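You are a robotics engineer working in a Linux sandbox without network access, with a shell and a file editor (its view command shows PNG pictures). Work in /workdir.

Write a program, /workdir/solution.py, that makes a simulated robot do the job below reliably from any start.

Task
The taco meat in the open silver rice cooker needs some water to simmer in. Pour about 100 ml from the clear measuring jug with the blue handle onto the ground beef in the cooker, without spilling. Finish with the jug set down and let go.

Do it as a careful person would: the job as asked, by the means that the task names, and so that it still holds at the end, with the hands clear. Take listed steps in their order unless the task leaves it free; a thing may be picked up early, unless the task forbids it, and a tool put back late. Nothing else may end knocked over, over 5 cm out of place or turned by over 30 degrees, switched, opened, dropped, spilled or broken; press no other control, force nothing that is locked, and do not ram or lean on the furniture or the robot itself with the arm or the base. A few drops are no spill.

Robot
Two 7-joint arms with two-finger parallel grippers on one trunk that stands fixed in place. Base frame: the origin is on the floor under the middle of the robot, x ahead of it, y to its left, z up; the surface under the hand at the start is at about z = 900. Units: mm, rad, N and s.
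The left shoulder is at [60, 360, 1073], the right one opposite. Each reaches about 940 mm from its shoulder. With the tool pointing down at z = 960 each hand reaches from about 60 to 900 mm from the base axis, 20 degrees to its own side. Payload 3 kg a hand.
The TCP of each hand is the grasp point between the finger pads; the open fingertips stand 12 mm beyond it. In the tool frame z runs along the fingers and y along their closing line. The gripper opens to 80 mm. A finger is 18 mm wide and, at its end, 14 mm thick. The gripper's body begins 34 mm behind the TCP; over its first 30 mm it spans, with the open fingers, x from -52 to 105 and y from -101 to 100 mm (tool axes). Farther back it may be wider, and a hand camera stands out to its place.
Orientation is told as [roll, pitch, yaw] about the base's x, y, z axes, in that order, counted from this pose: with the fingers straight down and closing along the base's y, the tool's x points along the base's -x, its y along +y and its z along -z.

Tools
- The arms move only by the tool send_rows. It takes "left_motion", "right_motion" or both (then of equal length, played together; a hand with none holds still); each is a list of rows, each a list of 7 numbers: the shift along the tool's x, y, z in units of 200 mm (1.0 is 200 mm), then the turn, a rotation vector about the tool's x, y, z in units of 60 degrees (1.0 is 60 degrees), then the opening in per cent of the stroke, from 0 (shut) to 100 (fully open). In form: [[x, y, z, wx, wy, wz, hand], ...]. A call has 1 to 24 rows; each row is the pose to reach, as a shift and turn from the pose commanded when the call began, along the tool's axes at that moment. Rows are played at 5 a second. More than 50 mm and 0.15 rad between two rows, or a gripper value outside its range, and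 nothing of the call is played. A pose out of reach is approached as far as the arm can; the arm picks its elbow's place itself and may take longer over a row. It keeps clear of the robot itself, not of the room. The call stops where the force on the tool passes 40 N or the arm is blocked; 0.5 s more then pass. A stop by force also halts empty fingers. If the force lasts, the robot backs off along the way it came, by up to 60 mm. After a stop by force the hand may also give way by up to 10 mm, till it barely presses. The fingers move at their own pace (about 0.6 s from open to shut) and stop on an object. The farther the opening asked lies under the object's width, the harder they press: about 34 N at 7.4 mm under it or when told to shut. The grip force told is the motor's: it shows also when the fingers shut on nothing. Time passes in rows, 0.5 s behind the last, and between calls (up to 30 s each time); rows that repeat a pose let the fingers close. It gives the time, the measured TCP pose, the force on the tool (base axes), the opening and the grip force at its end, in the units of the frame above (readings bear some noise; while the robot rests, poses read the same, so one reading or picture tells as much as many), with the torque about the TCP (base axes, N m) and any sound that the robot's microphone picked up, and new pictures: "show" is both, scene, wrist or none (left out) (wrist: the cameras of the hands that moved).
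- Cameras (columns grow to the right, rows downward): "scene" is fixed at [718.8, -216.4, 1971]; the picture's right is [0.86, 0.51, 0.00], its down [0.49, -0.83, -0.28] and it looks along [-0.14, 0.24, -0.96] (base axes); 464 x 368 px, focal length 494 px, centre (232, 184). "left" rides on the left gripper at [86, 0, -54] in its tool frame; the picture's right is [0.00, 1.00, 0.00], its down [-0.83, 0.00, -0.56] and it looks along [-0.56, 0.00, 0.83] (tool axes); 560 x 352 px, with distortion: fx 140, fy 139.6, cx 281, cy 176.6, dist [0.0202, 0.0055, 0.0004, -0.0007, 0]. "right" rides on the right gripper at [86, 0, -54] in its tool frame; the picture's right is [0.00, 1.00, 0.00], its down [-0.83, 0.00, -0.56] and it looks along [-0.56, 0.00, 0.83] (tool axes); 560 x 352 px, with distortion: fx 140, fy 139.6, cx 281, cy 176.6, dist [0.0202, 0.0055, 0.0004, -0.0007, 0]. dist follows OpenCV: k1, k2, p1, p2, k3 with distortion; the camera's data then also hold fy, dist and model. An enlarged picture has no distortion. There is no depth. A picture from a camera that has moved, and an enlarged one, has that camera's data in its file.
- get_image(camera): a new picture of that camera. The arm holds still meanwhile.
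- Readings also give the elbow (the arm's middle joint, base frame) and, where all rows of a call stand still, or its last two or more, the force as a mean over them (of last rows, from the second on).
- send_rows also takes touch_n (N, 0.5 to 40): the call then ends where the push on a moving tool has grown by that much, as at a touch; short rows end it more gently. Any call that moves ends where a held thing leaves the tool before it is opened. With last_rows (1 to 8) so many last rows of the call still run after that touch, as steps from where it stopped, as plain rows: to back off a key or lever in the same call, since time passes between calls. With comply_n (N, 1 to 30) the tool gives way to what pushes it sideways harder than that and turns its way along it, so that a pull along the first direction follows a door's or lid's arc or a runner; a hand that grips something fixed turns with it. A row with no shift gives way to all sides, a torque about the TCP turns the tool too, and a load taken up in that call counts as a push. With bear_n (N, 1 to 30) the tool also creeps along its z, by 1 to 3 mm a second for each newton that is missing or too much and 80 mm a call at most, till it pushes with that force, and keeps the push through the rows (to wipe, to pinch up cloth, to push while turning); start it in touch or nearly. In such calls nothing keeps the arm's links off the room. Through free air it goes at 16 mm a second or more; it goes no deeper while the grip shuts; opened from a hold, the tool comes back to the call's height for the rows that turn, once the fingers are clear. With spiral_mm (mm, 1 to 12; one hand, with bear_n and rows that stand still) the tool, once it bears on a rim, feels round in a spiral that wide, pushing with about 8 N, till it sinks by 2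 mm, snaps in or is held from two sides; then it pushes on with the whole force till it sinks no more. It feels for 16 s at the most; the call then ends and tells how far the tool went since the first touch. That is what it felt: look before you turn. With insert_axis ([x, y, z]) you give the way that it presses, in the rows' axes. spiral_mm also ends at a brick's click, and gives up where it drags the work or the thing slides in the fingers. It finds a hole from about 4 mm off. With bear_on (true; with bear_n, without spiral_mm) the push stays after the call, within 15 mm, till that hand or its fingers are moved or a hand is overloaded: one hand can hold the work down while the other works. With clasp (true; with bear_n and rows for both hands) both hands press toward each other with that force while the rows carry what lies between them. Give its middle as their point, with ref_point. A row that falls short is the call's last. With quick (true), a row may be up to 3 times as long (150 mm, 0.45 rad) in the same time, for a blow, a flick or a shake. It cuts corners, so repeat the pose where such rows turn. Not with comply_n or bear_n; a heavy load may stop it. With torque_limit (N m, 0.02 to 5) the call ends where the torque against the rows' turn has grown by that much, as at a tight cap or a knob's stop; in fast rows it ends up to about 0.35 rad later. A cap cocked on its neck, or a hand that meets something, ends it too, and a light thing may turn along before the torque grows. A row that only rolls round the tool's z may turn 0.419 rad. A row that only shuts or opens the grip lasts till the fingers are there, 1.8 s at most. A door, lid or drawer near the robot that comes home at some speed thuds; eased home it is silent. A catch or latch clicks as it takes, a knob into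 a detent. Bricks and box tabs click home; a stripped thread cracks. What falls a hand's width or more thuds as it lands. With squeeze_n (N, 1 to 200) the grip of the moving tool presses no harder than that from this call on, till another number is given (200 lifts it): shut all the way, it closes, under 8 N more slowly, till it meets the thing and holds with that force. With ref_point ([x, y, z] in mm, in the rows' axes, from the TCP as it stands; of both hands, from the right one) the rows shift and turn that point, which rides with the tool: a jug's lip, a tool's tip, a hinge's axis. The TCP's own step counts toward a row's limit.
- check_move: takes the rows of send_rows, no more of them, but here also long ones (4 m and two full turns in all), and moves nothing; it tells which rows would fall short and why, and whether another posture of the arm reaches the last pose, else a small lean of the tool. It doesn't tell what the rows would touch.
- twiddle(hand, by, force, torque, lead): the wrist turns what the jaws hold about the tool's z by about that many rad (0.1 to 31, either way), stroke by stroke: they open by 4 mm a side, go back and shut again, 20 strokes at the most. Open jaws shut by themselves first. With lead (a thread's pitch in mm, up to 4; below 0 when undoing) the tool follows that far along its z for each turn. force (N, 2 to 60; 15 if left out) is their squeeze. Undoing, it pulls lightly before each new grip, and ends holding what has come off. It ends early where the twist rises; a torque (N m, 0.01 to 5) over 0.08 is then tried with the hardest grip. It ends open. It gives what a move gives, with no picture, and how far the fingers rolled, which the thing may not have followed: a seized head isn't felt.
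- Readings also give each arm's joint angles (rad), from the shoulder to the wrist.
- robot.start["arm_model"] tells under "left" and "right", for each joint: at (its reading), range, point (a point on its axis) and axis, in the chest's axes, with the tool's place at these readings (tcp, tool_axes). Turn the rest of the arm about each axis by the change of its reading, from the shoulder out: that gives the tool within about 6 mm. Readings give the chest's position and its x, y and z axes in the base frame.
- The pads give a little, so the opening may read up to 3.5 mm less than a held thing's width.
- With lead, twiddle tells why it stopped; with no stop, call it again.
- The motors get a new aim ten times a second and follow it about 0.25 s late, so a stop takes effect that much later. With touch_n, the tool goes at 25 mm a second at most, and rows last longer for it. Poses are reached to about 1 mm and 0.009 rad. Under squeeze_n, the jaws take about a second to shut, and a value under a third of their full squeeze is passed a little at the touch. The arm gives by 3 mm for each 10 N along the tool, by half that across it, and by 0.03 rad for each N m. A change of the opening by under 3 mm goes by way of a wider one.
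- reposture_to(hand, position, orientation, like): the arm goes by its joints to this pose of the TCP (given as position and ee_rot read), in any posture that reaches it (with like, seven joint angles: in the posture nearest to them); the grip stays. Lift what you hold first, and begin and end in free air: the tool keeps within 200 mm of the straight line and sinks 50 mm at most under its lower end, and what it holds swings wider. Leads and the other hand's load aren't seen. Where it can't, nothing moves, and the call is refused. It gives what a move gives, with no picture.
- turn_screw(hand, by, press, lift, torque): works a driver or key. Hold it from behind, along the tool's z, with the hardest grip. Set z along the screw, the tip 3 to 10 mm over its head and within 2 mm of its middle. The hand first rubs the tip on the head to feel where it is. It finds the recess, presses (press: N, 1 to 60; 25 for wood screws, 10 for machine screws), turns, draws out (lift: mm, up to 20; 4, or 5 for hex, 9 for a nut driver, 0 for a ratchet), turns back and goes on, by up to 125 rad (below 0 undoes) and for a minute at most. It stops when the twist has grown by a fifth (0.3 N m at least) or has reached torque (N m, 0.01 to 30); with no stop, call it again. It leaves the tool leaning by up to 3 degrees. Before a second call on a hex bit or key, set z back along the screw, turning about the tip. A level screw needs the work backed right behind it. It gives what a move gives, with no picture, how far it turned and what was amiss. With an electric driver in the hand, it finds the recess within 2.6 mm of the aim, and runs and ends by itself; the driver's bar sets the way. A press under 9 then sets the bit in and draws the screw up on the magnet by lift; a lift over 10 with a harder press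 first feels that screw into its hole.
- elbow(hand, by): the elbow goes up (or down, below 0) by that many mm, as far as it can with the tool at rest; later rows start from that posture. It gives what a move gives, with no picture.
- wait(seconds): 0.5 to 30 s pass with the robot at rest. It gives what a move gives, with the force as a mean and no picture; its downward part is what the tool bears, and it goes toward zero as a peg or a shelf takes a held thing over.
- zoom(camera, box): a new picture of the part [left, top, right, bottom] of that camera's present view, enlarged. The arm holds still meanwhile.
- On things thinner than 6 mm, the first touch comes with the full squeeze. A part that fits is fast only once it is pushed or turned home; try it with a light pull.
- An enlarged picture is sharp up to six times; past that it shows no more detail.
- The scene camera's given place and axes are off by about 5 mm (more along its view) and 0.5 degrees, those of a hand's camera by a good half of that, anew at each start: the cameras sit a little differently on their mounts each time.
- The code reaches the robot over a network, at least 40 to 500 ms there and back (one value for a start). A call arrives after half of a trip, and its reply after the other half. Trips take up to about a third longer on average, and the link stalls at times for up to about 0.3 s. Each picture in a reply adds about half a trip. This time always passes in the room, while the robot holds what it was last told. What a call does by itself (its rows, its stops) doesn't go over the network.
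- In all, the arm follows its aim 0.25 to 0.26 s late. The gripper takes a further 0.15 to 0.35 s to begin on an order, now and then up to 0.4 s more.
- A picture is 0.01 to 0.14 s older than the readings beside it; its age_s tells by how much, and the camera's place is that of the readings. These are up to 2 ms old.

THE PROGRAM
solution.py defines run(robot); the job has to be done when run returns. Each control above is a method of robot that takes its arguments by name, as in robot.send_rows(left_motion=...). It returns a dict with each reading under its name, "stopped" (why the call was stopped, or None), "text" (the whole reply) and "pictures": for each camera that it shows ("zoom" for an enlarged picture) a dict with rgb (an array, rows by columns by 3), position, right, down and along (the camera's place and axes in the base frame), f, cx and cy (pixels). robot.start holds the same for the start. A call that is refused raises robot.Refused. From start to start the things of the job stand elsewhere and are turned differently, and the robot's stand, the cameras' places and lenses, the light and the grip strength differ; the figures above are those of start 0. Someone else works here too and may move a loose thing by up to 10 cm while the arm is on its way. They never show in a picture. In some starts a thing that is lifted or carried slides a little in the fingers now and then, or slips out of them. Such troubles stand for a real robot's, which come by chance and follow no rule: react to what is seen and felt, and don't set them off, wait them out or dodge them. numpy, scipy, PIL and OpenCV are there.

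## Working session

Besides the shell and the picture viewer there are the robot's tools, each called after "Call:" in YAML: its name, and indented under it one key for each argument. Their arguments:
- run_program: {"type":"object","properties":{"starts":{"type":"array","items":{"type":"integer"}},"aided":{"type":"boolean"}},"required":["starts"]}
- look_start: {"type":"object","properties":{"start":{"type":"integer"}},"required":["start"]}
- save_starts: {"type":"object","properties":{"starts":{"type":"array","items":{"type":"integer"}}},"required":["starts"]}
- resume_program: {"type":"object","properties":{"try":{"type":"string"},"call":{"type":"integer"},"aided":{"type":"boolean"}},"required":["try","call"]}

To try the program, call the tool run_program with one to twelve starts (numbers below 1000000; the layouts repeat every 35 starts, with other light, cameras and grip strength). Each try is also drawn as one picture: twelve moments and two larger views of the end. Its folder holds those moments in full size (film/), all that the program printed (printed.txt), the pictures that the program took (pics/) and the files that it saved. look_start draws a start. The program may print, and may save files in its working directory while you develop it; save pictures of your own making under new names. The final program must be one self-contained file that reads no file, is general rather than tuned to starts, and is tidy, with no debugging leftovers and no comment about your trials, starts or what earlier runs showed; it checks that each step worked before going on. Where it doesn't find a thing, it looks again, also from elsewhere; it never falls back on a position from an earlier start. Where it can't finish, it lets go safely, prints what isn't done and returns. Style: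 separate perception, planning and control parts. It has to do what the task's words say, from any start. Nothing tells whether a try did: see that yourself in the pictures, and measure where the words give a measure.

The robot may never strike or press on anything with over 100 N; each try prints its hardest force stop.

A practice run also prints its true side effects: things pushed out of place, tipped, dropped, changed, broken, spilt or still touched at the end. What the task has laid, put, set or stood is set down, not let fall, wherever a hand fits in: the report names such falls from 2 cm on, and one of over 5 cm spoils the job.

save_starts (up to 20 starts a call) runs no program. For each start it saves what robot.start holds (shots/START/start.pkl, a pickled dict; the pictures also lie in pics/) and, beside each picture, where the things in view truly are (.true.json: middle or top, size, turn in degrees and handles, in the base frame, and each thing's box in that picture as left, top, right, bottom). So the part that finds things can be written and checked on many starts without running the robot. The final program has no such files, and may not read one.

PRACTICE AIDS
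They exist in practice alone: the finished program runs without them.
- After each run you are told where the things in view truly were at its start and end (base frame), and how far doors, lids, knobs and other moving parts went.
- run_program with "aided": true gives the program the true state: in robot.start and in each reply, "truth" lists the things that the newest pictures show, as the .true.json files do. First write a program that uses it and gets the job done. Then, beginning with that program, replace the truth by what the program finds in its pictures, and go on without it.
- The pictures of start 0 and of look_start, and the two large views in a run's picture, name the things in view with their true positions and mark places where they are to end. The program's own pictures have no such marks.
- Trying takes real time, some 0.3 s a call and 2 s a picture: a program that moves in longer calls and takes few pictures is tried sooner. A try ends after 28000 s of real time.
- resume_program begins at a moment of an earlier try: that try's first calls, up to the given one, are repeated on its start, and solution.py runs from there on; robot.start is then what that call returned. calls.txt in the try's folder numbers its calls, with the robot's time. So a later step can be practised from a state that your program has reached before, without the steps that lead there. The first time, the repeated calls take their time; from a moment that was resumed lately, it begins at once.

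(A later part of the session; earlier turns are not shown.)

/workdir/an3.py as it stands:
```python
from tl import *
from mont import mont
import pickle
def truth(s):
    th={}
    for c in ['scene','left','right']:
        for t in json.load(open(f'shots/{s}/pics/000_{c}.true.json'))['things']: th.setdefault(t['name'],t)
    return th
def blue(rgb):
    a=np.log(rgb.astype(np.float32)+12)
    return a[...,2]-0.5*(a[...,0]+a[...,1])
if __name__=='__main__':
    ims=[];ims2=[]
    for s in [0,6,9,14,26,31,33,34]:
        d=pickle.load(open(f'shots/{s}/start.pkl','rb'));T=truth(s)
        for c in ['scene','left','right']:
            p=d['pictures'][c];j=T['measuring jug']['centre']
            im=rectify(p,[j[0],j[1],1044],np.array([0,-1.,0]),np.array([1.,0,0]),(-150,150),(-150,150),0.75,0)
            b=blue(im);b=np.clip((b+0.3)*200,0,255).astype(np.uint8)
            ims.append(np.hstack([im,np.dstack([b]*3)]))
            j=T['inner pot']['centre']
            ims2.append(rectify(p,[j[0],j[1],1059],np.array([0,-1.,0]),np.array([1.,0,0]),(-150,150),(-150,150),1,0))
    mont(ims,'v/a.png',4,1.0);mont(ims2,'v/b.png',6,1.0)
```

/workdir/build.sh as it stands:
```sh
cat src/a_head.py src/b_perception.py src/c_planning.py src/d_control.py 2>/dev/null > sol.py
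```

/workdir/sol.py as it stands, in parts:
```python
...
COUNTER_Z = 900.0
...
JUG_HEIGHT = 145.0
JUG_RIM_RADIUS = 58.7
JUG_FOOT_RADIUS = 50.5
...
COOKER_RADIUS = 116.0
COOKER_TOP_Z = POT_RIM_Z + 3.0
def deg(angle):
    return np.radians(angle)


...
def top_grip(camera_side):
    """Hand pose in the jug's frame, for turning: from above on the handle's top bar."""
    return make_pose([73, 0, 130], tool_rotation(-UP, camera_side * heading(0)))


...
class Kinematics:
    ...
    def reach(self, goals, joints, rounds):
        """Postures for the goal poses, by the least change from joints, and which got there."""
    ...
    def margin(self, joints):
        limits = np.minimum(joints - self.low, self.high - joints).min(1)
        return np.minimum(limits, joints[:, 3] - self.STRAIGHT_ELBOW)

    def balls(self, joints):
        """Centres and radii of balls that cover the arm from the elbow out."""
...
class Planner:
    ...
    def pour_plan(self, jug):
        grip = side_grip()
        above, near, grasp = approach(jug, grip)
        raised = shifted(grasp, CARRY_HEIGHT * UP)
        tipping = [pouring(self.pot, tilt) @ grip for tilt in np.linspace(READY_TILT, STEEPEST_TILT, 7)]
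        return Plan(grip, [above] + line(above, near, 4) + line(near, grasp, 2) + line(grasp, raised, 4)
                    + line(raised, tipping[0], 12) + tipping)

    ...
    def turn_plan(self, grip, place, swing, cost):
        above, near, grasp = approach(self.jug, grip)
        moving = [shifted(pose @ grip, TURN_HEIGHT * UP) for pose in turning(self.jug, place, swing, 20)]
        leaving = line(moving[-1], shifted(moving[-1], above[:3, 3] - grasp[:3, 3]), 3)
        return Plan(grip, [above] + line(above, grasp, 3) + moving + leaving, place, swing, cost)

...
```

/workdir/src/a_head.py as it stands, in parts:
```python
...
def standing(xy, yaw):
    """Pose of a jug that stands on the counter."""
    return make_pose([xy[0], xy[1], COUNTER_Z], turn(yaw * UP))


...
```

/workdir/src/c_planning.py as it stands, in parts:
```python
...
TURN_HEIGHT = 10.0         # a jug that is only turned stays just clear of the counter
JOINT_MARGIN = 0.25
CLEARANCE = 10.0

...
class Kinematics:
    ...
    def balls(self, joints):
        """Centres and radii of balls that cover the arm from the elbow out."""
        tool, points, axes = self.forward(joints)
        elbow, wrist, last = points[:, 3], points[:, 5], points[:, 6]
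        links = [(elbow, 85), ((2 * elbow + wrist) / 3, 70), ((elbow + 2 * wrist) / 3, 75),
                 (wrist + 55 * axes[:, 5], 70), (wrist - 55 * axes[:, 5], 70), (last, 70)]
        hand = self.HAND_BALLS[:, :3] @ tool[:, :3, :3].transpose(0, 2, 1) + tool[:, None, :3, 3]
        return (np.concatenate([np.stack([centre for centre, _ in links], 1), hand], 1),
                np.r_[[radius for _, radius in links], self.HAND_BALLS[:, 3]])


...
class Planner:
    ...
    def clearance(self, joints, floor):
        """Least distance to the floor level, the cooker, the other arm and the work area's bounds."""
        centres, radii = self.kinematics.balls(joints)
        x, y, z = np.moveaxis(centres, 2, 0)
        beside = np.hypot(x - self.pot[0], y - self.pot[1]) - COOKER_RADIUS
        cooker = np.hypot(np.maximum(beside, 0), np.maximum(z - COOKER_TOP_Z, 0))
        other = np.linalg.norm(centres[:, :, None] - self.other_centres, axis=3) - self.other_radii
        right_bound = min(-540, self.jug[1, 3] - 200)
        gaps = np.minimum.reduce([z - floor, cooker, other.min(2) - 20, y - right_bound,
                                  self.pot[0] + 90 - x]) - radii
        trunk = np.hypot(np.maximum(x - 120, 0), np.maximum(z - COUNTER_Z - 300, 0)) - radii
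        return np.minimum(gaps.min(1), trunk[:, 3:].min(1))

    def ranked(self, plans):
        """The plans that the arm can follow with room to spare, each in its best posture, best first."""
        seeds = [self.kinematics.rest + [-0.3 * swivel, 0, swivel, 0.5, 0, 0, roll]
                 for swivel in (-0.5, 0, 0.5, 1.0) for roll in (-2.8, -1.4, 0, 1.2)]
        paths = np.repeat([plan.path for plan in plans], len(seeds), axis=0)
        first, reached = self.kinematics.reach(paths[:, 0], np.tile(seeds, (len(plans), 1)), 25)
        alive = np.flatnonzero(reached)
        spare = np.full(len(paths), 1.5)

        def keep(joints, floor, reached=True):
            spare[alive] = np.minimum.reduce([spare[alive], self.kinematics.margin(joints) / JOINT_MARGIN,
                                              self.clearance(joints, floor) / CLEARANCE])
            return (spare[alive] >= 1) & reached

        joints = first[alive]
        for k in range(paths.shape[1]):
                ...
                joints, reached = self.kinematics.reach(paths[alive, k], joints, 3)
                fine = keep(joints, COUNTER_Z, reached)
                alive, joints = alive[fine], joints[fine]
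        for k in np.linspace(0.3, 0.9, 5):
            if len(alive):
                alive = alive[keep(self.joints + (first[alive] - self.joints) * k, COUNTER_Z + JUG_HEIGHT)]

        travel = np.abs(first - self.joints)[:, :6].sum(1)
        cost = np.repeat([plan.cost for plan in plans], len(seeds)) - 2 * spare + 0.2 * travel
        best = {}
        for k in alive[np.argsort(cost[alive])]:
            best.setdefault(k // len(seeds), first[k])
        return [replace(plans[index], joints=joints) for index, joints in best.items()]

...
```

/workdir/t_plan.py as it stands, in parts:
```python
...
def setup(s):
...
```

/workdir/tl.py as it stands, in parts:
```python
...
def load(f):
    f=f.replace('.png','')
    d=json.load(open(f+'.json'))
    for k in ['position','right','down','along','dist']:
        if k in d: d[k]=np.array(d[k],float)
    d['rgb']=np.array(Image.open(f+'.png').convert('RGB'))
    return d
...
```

```bash
cd /workdir; cat > t_diag.py <<'E'
from t_plan import *
def gaps(self,joints,floor):
    centres, radii = self.kinematics.balls(joints)
    x, y, z = np.moveaxis(centres, 2, 0)
    beside = np.hypot(x - self.pot[0], y - self.pot[1]) - COOKER_RADIUS
    cooker = np.hypot(np.maximum(beside, 0), np.maximum(z - COOKER_TOP_Z, 0))
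    other = np.linalg.norm(centres[:, :, None] - self.other_centres, axis=3) - self.other_radii
    trunk = np.hypot(np.maximum(x - 120, 0), np.maximum(z - COUNTER_Z - 300, 0))
    d=dict(floor=z-floor,cooker=cooker,other=other.min(2)-20,right=y-min(-540,self.jug[1,3]-200),back=self.pot[0]+90-x,trunk=trunk)
    return ' '.join(f'{k} {(v-radii).min():.0f}({(v-radii).argmin()})' for k,v in d.items() if (v-radii).min()<30)
def trace(P,plan,seed):
    K=P.kinematics;q,ok=K.reach(plan.path[0][None],(K.rest+seed)[None],25)
    for k,g in enumerate(plan.path):
        q,ok=K.reach(g[None],q,3)
        if k%2==0 or not ok[0]: print(k,g[:3,3].round(),q[0],ok[0],K.margin(q),gaps(P,q,900))
if __name__=='__main__':
  for s in (21,7):
    jug,pot,K,Q,P=setup(s)
    p=P('left',jug);print(s);trace(p,p.pour_plan(jug if s==21 else standing((599,38),deg(165))),[0,0,0.5,0.5,0,0,0])
  jug,pot,K,Q,P=setup(15);p=P('right',jug)
  for c in(1,-1): print(c);trace(p,p.turn_plan(top_grip(c),np.array([499,-72]),deg(-110),0),[0,0,0,0.5,0,0,0])
  def hv(tilt,lip,z0=3.5):
    z = np.arange(z0, JUG_HEIGHT);radius = np.interp(z, [0, JUG_HEIGHT], [JUG_FOOT_RADIUS - 2, JUG_RIM_RADIUS - 1])
    edge = np.clip((-lip + (JUG_HEIGHT - z) / np.tan(tilt)) / radius, -1, 1)
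    return (radius ** 2 * (np.arccos(-edge) + edge * np.sqrt(1 - edge ** 2))).sum() / 1000
  for lip in (60,64,66,68,70): print(lip,[round(hv(deg(t),lip)) for t in (58,62.7,66.6,68.5,70.5,72.3,73.8,75.7,77.9)])
  print('meas',[300,226,159,134,115,91,89,73,45])
E
python t_diag.py
```

```text
21
0 [ 359.   65. 1210.] [ 0.16 -0.4   0.98  2.25 -0.92  1.65  0.58] True [0.79] trunk -17(4)
2 [ 359.   65. 1128.] [ 0.1  -0.25  1.1   2.33 -0.95  1.65  0.8 ] True [0.71] trunk -42(4)
4 [ 359.   65. 1047.] [ 0.02  0.11  1.24  2.34 -1.1   1.81  1.08] True [0.69] trunk -32(4)
6 [ 398.  108. 1033.] [-0.1  -0.01  1.21  2.44 -1.14  1.62  1.05] True [0.59] trunk -2(2)
8 [ 398.  108. 1129.] [-0.04 -0.42  1.07  2.43 -0.94  1.43  0.71] True [0.61] trunk -4(4)
10 [ 398.  108. 1225.] [ 0.04 -0.55  0.92  2.33 -0.91  1.45  0.47] True [0.71] trunk 12(4)
12 [ 464.  125. 1232.] [ 0.03 -0.52  0.76  2.37 -1.08  1.18  0.35] True [0.67] 
14 [ 530.  143. 1240.] [-0.02 -0.46  0.63  2.35 -1.26  0.92  0.23] True [0.69] 
16 [ 595.  160. 1247.] [-0.08 -0.34  0.51  2.26 -1.42  0.67  0.11] True [0.78] 
18 [ 661.  177. 1254.] [-0.13 -0.18  0.42  2.1  -1.51  0.43 -0.06] True [0.93] 
20 [ 726.  194. 1262.] [-0.17  0.01  0.35  1.91 -1.41  0.22 -0.39] True [0.8] 
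22 [ 792.  212. 1269.] [-0.27  0.21  0.43  1.75 -0.88  0.11 -1.14] True [0.69] 
24 [ 794.  202. 1276.] [-0.25  0.22  0.46  1.7  -0.89  0.25 -1.24] True [0.83] 
26 [ 800.  176. 1262.] [-0.14  0.27  0.46  1.6  -1.04  0.5  -1.34] True [1.08] 
28 [ 808.  143. 1246.] [-0.01  0.37  0.46  1.47 -1.18  0.77 -1.46] True [0.97] 
7
0 [ 483.   16. 1210.] [ 0.32  0.1   0.78  1.92 -1.28  1.8   0.63] True [1.11] 
2 [ 483.   16. 1128.] [ 0.34  0.21  0.78  2.   -1.31  1.8   0.8 ] True [1.04] 
4 [ 483.   16. 1047.] [ 0.37  0.36  0.75  2.03 -1.36  1.81  0.96] True [1.] 
6 [ 524.   58. 1033.] [ 0.29  0.33  0.71  2.09 -1.42  1.7   0.96] True [0.94] 
8 [ 524.   58. 1129.] [ 0.24  0.15  0.74  2.06 -1.34  1.67  0.77] True [0.98] 
10 [ 524.   58. 1225.] [ 0.22  0.02  0.75  1.97 -1.29  1.66  0.57] True [1.07] 
12 [ 577.   67. 1232.] [ 0.15 -0.01  0.68  1.98 -1.38  1.4   0.41] True [1.05] 
14 [ 630.   76. 1240.] [ 0.08  0.    0.62  1.96 -1.47  1.14  0.26] True [1.08] 
16 [ 683.   85. 1247.] [ 0.02  0.06  0.56  1.88 -1.53  0.89  0.09] True [1.16] 
18 [ 736.   94. 1254.] [-0.04  0.16  0.52  1.75 -1.53  0.66 -0.13] True [1.23] 
20 [ 789.  103. 1262.] [-0.1   0.31  0.51  1.58 -1.42  0.47 -0.46] True [1.04] 
22 [ 842.  112. 1269.] [-0.17  0.5   0.6   1.36 -1.15  0.39 -0.97] True [0.86] 
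24 [ 844.  102. 1276.] [-0.12  0.53  0.62  1.29 -1.14  0.53 -1.13] True [0.79] 
26 [ 850.   76. 1262.] [ 0.02  0.62  0.59  1.13 -1.2   0.78 -1.34] True [0.63] 
28 [ 858.   43. 1246.] [ 0.22  0.78  0.54  0.86 -1.29  1.03 -1.58] True [0.36] 
1
0 [ 374. -387. 1210.] [ 0.19 -0.79 -0.19  2.4  -0.13  1.52 -1.85] True [0.64] right 23(4)
2 [ 374. -387. 1090.] [ 0.18 -0.79 -0.23  2.7  -0.17  1.22 -1.85] True [0.33] right 22(4)
4 [ 375. -376. 1040.] [ 0.17 -0.74 -0.21  2.81 -0.16  1.07 -1.74] True [0.23] trunk 20(2)
6 [ 376. -354. 1040.] [ 0.16 -0.73 -0.14  2.81 -0.1   1.06 -1.53] True [0.23] trunk 21(2)
8 [ 377. -329. 1040.] [ 0.15 -0.71 -0.05  2.8  -0.04  1.05 -1.31] True [0.24] trunk 23(2)
10 [ 378. -301. 1040.] [ 0.15 -0.69  0.03  2.79  0.03  1.04 -1.09] True [0.25] trunk 25(2)
12 [ 381. -271. 1040.] [ 0.14 -0.66  0.12  2.77  0.09  1.03 -0.86] True [0.27] trunk 29(2)
14 [ 384. -238. 1040.] [ 0.14 -0.62  0.22  2.73  0.15  1.02 -0.63] True [0.31] 
16 [ 389. -204. 1040.] [ 0.12 -0.56  0.31  2.68  0.19  1.01 -0.39] True [0.36] 
18 [ 397. -167. 1040.] [ 0.1  -0.49  0.41  2.61  0.22  1.   -0.14] True [0.42] 
20 [ 407. -130. 1040.] [ 0.07 -0.41  0.5   2.53  0.23  0.99  0.11] True [0.5] 
22 [ 419.  -91. 1040.] [ 0.02 -0.32  0.6   2.44  0.21  0.98  0.38] True [0.6] 
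24 [ 426.  -72. 1100.] [ 0.   -0.33  0.61  2.28  0.21  1.14  0.5 ] True [0.75] 
26 [ 426.  -72. 1220.] [-0.01 -0.36  0.56  2.01  0.19  1.45  0.5 ] True [1.03] 
-1
0 [ 374. -387. 1210.] [-0.38 -0.79  0.2   2.4   0.14  1.53  0.97] True [0.64] 
2 [ 374. -387. 1090.] [-0.37 -0.79  0.24  2.7   0.18  1.22  0.97] True [0.33] 
4 [ 375. -376. 1040.] [-0.36 -0.75  0.31  2.8   0.24  1.08  1.07] True [0.23] trunk 21(2)
6 [ 376. -354. 1040.] [-0.37 -0.77  0.38  2.8   0.3   1.09  1.28] True [0.24] trunk 19(2)
8 [ 377. -329. 1040.] [-0.38 -0.79  0.46  2.79  0.36  1.11  1.5 ] True [0.25] trunk 18(2)
10 [ 378. -301. 1040.] [-0.39 -0.8   0.55  2.77  0.43  1.13  1.72] True [0.27] trunk 16(2)
12 [ 381. -271. 1040.] [-0.4  -0.8   0.64  2.74  0.49  1.14  1.94] True [0.13] trunk 16(2)
14 [ 384. -238. 1040.] [-0.46 -0.82  0.77  2.7   0.58  1.18  2.08] False [0.] trunk 15(2)
15 [ 387. -221. 1040.] [-0.55 -0.88  0.87  2.66  0.68  1.23  2.08] False [0.] trunk 11(2)
16 [ 389. -204. 1040.] [-0.66 -0.99  0.98  2.62  0.8   1.32  2.08] False [0.] trunk 1(0)
17 [ 393. -186. 1040.] [-0.77 -1.12  1.06  2.57  0.92  1.44  2.08] False [0.] trunk -39(0)
18 [ 397. -167. 1040.] [-0.87 -1.28  1.11  2.52  1.04  1.59  2.08] False [0.] trunk -85(0)
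19 [ 401. -149. 1040.] [-0.95 -1.43  1.13  2.46  1.13  1.72  2.08] False [0.] trunk -85(0)
20 [ 407. -130. 1040.] [-1.01 -1.54  1.13  2.41  1.21  1.84  2.08] False [0.] trunk -85(0)
21 [ 412. -111. 1040.] [-1.07 -1.64  1.11  2.37  1.28  1.93  2.08] False [0.] trunk -85(0)
22 [ 419.  -91. 1040.] [-1.12 -1.71  1.1   2.32  1.34  2.01  2.08] False [0.] trunk -85(0)
23 [ 426.  -72. 1040.] [-1.15 -1.73  1.08  2.27  1.4   2.06  2.08] False [0.] trunk -85(0)
24 [ 426.  -72. 1100.] [-1.24 -1.73  0.97  2.18  1.35  2.15  2.08] False [0.] trunk -85(0)
25 [ 426.  -72. 1160.] [-1.35 -1.7   0.84  2.06  1.31  2.27  2.08] False [0.] trunk -85(0)
26 [ 426.  -72. 1220.] [-1.48 -1.64  0.71  1.91  1.29  2.39  2.08] False [0.] trunk -85(0)
60 [412, 308, 230, 195, 161, 131, 109, 82, 55]
64 [365, 264, 189, 156, 123, 97, 76, 53, 31]
66 [343, 243, 170, 138, 107, 82, 63, 42, 22]
68 [321, 223, 152, 121, 92, 68, 51, 32, 14]
70 [300, 204, 135, 106, 78, 56, 40, 23, 9]
meas [300, 226, 159, 134, 115, 91, 89, 73, 45]
```

```bash
cd /workdir; python - <<'E'
import re
s=open('src/c_planning.py').read()
s=s.replace("JOINT_MARGIN = 0.25","JOINT_MARGIN = 0.12").replace("CLEARANCE = 10.0","CLEARANCE = 8.0").replace("(-64 +","(-67 +")
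s=s.replace('''        gaps = np.minimum.reduce([z - floor, cooker, other.min(2) - 20, y - right_bound,
                                  self.pot[0] + 90 - x]) - radii
        trunk = np.hypot(np.maximum(x - 120, 0), np.maximum(z - COUNTER_Z - 300, 0)) - radii
        return np.minimum(gaps.min(1), trunk[:, 3:].min(1))
''','''        gaps = np.minimum.reduce([z - floor, cooker, other.min(2) - 20, y - right_bound,
                                  self.pot[0] + 90 - x]) - radii
        trunk = (x - 50 - radii)[:, 4:]
        return np.minimum(gaps.min(1), trunk.min(1))
''')
s=s.replace('''"""Centres and radii of balls that cover the arm from the elbow out."""''','''"""Centres and radii of balls that cover the arm."""''')
s=s.replace('''        elbow, wrist, last = points[:, 3], points[:, 5], points[:, 6]
        links = [(elbow, 85), ((2 * elbow + wrist) / 3, 70), ((elbow + 2 * wrist) / 3, 75),
''','''        shoulder, elbow, wrist, last = points[:, 1], points[:, 3], points[:, 5], points[:, 6]
        links = [(shoulder, 120), (elbow, 85), ((2 * elbow + wrist) / 3, 70), ((elbow + 2 * wrist) / 3, 75),
''')
s=s.replace("spare = np.full(len(paths), 1.5)","spare = np.full(len(paths), 3.0)").replace("- 2 * spare +","- spare +")
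s=s.replace('''        gaps = np.minimum.reduce([z - floor, cooker, other.min(2) - 20, y - right_bound,
                                  self.pot[0] + 90 - x]) - radii
        trunk = (x - 50 - radii)[:, 4:]
        return np.minimum(gaps.min(1), trunk.min(1))
''','''        gaps = np.minimum.reduce([z - floor, cooker, other.min(2) - 20, y - right_bound,
                                  self.pot[0] + 90 - x]) - radii
        trunk = x - 50 - radii
        return np.minimum(gaps[:, 1:].min(1), trunk[:, 4:].min(1))
''')
open('src/c_planning.py','w').write(s)
E
sh build.sh; python t_plan.py | cut -c1-200; python - <<'E'
import pickle;d=pickle.load(open('/workdir/shots/0/start.pkl','rb'));print(d['arm_model']['left'])
E
```

```text
[(50, 522), (55, 401), (58, 332), (60, 288), (63, 227), (65, 189), (67, 154), (69, 121), (71, 92), (73, 66), (74, 54), (76, 33), (79, 11)]
{'left': array([ 0.14, -0.7 , -0.07,  1.94,  0.03,  1.48, -0.18]), 'right': array([ 0.16, -0.71, -0.09,  1.94,  0.02,  1.48, -0.17])} [-2.86 -1.73 -2.86  0.1  -2.86 -0.58 -3.65] [2.86 1.73 2.86 3.04 2
0 jug [483. 104.] 70 direct 0 stands 11 | left 6 [499.  88.] sw 80 cam 1 q [ 0.24 -0.24  0.14  1.98  0.03  1.4  -1.55] | right 6 [499.  88.] sw 80 cam -1 q [ 0.8   0.54  0.11  0.95 -0.06  1.66 -0.33] 
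1 jug [ 440. -173.] -107 direct 0 stands 18 | left 0 | right 6 [499. -22.] sw -103 cam 1 q [ 0.1  -0.58  0.16  2.27  0.09  1.45 -1.05] 0.4 0.2
2 jug [488.  55.] -161 direct 1 stands 11 | left 12 [499.  38.] sw -34 cam -1 q [ 0.88 -0.24 -0.12  1.97 -0.03  1.4  -2.04] | right 12 [499.  38.] sw -34 cam -1 q [ 0.91 -0.1  -0.08  1.83 -0.01  1.41 
3 jug [506. -67.] -10 direct 0 stands 17 | left 12 [499. -12.] sw 160 cam 1 q [ 0.75  0.44 -0.07  1.1   0.03  1.6  -2.63] | right 12 [499. -12.] sw 160 cam -1 q [ 0.5   0.09 -0.    1.6   0.    1.45  0
4 jug [461.  18.] -82 direct 0 stands 18 | left 6 [499.  38.] sw -128 cam -1 q [ 0.68  0.07  0.11  1.62 -0.01  1.45 -0.64] | right 6 [499.  38.] sw -128 cam 1 q [ 0.63 -0.16  0.01  1.89  0.    1.41 -1
5 jug [ 466. -116.] 43 direct 0 stands 18 | left 6 [499. -22.] sw 107 cam 1 q [ 0.7   0.22  0.06  1.43 -0.01  1.5  -1.64] | right 6 [499. -22.] sw 107 cam -1 q [ 0.41 -0.06  0.15  1.78  0.01  1.42 -0.
6 jug [329. 128.] 39 direct 0 stands 12 | left 7 [499.  88.] sw 111 cam 1 q [ 0.14 -0.61  0.28  2.27  0.16  1.46 -2.1 ] | right 7 [449. 138.] sw 141 cam -1 q [ 0.74  0.23  0.33  1.43 -0.07  1.5   0.39
7 jug [ 579. -132.] -168 direct 0 stands 3 | left 6 [599. -72.] sw -42 cam 1 q [ 0.81  0.43  0.05  1.12 -0.02  1.59  1.07] | right 6 [599. -72.] sw -42 cam -1 q [ 0.12 -0.22  0.28  1.95  0.06  1.41 -2
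8 jug [396.  31.] -167 direct 1 stands 12 | left 12 [449. 138.] sw -13 cam -1 q [ 0.14 -0.5   0.61  2.11  0.28  1.46 -2.25] | right 12 [449. 138.] sw -13 cam -1 q [ 1.05 -0.32 -0.08  2.06 -0.03  1.41 
9 jug [412.  82.] 106 direct 0 stands 17 | left 6 [499.  38.] sw 44 cam 1 q [ 0.45 -0.53  0.08  2.23  0.04  1.44 -0.77] | right 12 [499.  38.] sw 44 cam -1 q [ 0.9   0.16  0.11  1.51 -0.02  1.48 -0.84
10 jug [366. -39.] 64 direct 0 stands 11 | left 6 [499. -22.] sw 86 cam 1 q [ 0.72 -0.27  0.05  2.01  0.01  1.4  -1.26] | right 6 [499. -22.] sw 86 cam -1 q [ 0.99 -0.16 -0.12  1.89 -0.02  1.41 -0.25]
11 jug [449. 117.] -84 direct 0 stands 18 | left 6 [499.  88.] sw -111 cam -1 q [ 0.51 -0.18  0.14  1.91  0.03  1.41 -0.81] | right 6 [499.  88.] sw -111 cam 1 q [ 0.41  0.02  0.39  1.69 -0.01  1.43 -
12 jug [365. 173.] 46 direct 0 stands 11 | left 7 [499.  88.] sw 104 cam 1 q [ 0.23 -0.57  0.1   2.26  0.05  1.44 -2.03] | right 7 [499.  88.] sw 104 cam -1 q [ 0.38  0.74  1.19  1.02 -0.69  1.75  0.5
13 jug [549.  85.] 77 direct 0 stands 18 | left 6 [549.  88.] sw 73 cam 1 q [ 0.19 -0.06  0.19  1.78  0.01  1.42 -1.42] | right 0 0.3 0.1
14 jug [465.  31.] 10 direct 0 stands 11 | left 12 [499.  38.] sw 140 cam 1 q [ 0.58  0.03  0.    1.67 -0.    1.44 -2.38] | right 12 [499.  38.] sw 140 cam -1 q [ 0.62  0.21  0.1   1.44 -0.02  1.49  0
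15 jug [ 349. -318.] -70 direct 0 stands 10 | left 0 | right 9 [499. -72.] sw -140 cam 1 q [-0.13 -0.77  0.03  2.4   0.02  1.51 -2.03] 0.2 0.2
16 jug [ 491. -142.] 96 direct 1 stands 18 | left 6 [549.  28.] sw 54 cam 1 q [ 0.67  0.14  0.13  1.54 -0.02  1.47 -0.66] | right 12 [549.  28.] sw 54 cam -1 q [ 0.66 -0.15 -0.06  1.89 -0.01  1.41 -1.
17 jug [387.  12.] 52 direct 0 stands 18 | left 6 [499.  38.] sw 98 cam 1 q [ 0.74 -0.28 -0.07  2.02 -0.02  1.4  -1.55] | right 6 [499.  38.] sw 98 cam -1 q [ 0.44  0.02  0.42  1.69 -0.01  1.43 -0.04]
18 jug [483. 133.] 122 direct 0 stands 12 | left 6 [499. 138.] sw 43 cam 1 q [ 0.23 -0.45  0.14  2.17  0.06  1.42 -0.66] | right 6 [499. 138.] sw 43 cam -1 q [ 0.67  0.45  0.42  1.13 -0.18  1.6  -1.08
19 jug [ 479. -205.] -51 direct 0 stands 18 | left 0 | right 12 [499. -22.] sw -159 cam 1 q [ 0.12 -0.27  0.07  2.01  0.02  1.4  -2.06] 0.4 0.3
20 jug [439.  52.] -24 direct 0 stands 11 | left 12 [449.  88.] sw -156 cam -1 q [ 0.16 -0.01  0.48  1.73  0.01  1.43  0.22] | right 12 [449.  88.] sw -156 cam 1 q [ 0.44  0.08  0.28  1.61 -0.02  1.45
21 jug [474.  89.] 166 direct 1 stands 18 | left 12 [499.  88.] sw -1 cam -1 q [ 0.52 -0.42  0.09  2.15  0.04  1.42 -2.79] | right 12 [499.  88.] sw -1 cam 1 q [ 0.47  0.06  0.49  1.64 -0.03  1.44  1.
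22 jug [ 486. -123.] -115 direct 0 stands 18 | left 6 [499.  38.] sw -95 cam -1 q [ 0.68  0.45  0.4   1.12 -0.17  1.6  -0.98] | right 6 [499.  38.] sw -95 cam 1 q [ 0.07 -0.43  0.28  2.14  0.12  1.42 
23 jug [346. 138.] 168 direct 0 stands 12 | left 12 [449. 138.] sw 12 cam 1 q [-0.45 -1.21  0.63  2.37  0.61  1.85 -0.22] | right 12 [449. 138.] sw 12 cam -1 q [ 1.19 -0.02 -0.01  1.73 -0.    1.43 -1.
24 jug [ 434. -164.] -39 direct 0 stands 16 | left 12 [549. -72.] sw -171 cam -1 q [ 0.63  0.76  0.7   0.69 -0.47  1.8   0.38] | right 12 [549. -72.] sw -171 cam 1 q [ 0.11 -0.34  0.19  2.06  0.06  1.
25 jug [ 487. -206.] 134 direct 1 stands 18 | left 12 [499.  28.] sw 16 cam 1 q [ 0.89  0.26  0.05  1.37 -0.01  1.51  0.14] | right 12 [499.  28.] sw 16 cam -1 q [ 0.37 -0.42  0.11  2.14  0.05  1.41 -
26 jug [ 460. -163.] -96 direct 0 stands 16 | left 0 | right 6 [499. -12.] sw -114 cam 1 q [ 0.14 -0.47  0.14  2.18  0.06  1.42 -1.22] 0.3 0.2
27 jug [520. 212.] -37 direct 0 stands 18 | left 12 [549. 138.] sw -158 cam -1 q [ 0.11 -0.03  0.24  1.75  0.01  1.42 -0.3 ] | right 0 0.3 0.2
28 jug [ 476. -106.] -112 direct 0 stands 18 | left 6 [499. -22.] sw -98 cam -1 q [ 0.86  0.36  0.11  1.23 -0.04  1.55 -0.99] | right 6 [499. -22.] sw -98 cam 1 q [ 0.23 -0.41  0.18  2.13  0.07  1.42 
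29 jug [439.  20.] -72 direct 0 stands 17 | left 6 [499.  38.] sw -123 cam -1 q [ 0.34  0.04  0.47  1.67 -0.02  1.44 -0.45] | right 10 [499.  38.] sw -123 cam 1 q [ 0.55 -0.17  0.09  1.91  0.02  1.41 
30 jug [532. 180.] -94 direct 0 stands 18 | left 6 [549. 138.] sw -86 cam -1 q [ 0.03 -0.11  0.44  1.83  0.05  1.41 -1.18] | right 6 [549. 138.] sw -86 cam 1 q [ 0.6   0.36  0.25  1.23 -0.09  1.56 -0.
31 jug [584. 119.] -78 direct 0 stands 6 | left 6 [599.  38.] sw -117 cam -1 q [ 0.51  0.21  0.01  1.44 -0.    1.49 -0.83] | right 6 [599.  38.] sw -117 cam 1 q [ 0.63  0.43  0.03  1.12 -0.01  1.59 -1
32 jug [ 501. -104.] -164 direct 0 stands 18 | left 12 [499. -22.] sw -46 cam 1 q [ 0.57  0.17  0.38  1.51 -0.06  1.48  1.24] | right 12 [499. -22.] sw -46 cam -1 q [ 0.46 -0.38  0.09  2.11  0.03  1.4
33 jug [383.  22.] -59 direct 0 stands 18 | left 12 [499.  38.] sw -136 cam -1 q [ 0.2  -0.09  0.61  1.8   0.05  1.42 -0.23] | right 12 [499.  38.] sw -136 cam 1 q [ 0.79 -0.25 -0.06  1.99 -0.01  1.4 
34 jug [ 535. -299.] -1 direct 0 stands 18 | left 0 | right 12 [549.  38.] sw 151 cam -1 q [ 0.2  -0.04 -0.09  1.75 -0.    1.42  0.13] 0.4 0.3
{'at': [0.13614, -0.17541, 0.14085, 1.42663, 0.02583, 1.88845, 0.28274], 'range': [[-2.86234, 2.86234], [-1.72788, 1.72788], [-2.86234, 2.86234], [0.10472, 3.03687], [-2.86234, 2.86234], [-0.57596, 3.12414], [-3.64774, 2.07694]], 'point': [[60.0, 360.0, 0.0], [60.0, 360.0, 0.0], [5.3, 367.5, 311.1], [83.5, 345.1, 325.4], [408.4, 248.4, 523.8], [408.4, 248.4, 523.8], [492.9, 223.8, 416.8]], 'axis': [[0.0, 0.0, -1.0], [0.1357, 0.9907, 0.0], [0.173, -0.0237, -0.9846], [0.2713, 0.9622, 0.0245], [-0.9121, 0.2652, -0.3125], [0.2792, 0.9602, 0.0], [-0.0001, 0.0, 1.0]], 'slides': [False, False, False, False, False, False, False], 'tcp': [492.9, 223.8, 316.8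], 'tool_axes': [[-1.0, 0.0002, -0.0001], [0.0002, 1.0, 0.0], [0.0001, 0.0, -1.0]]}
```

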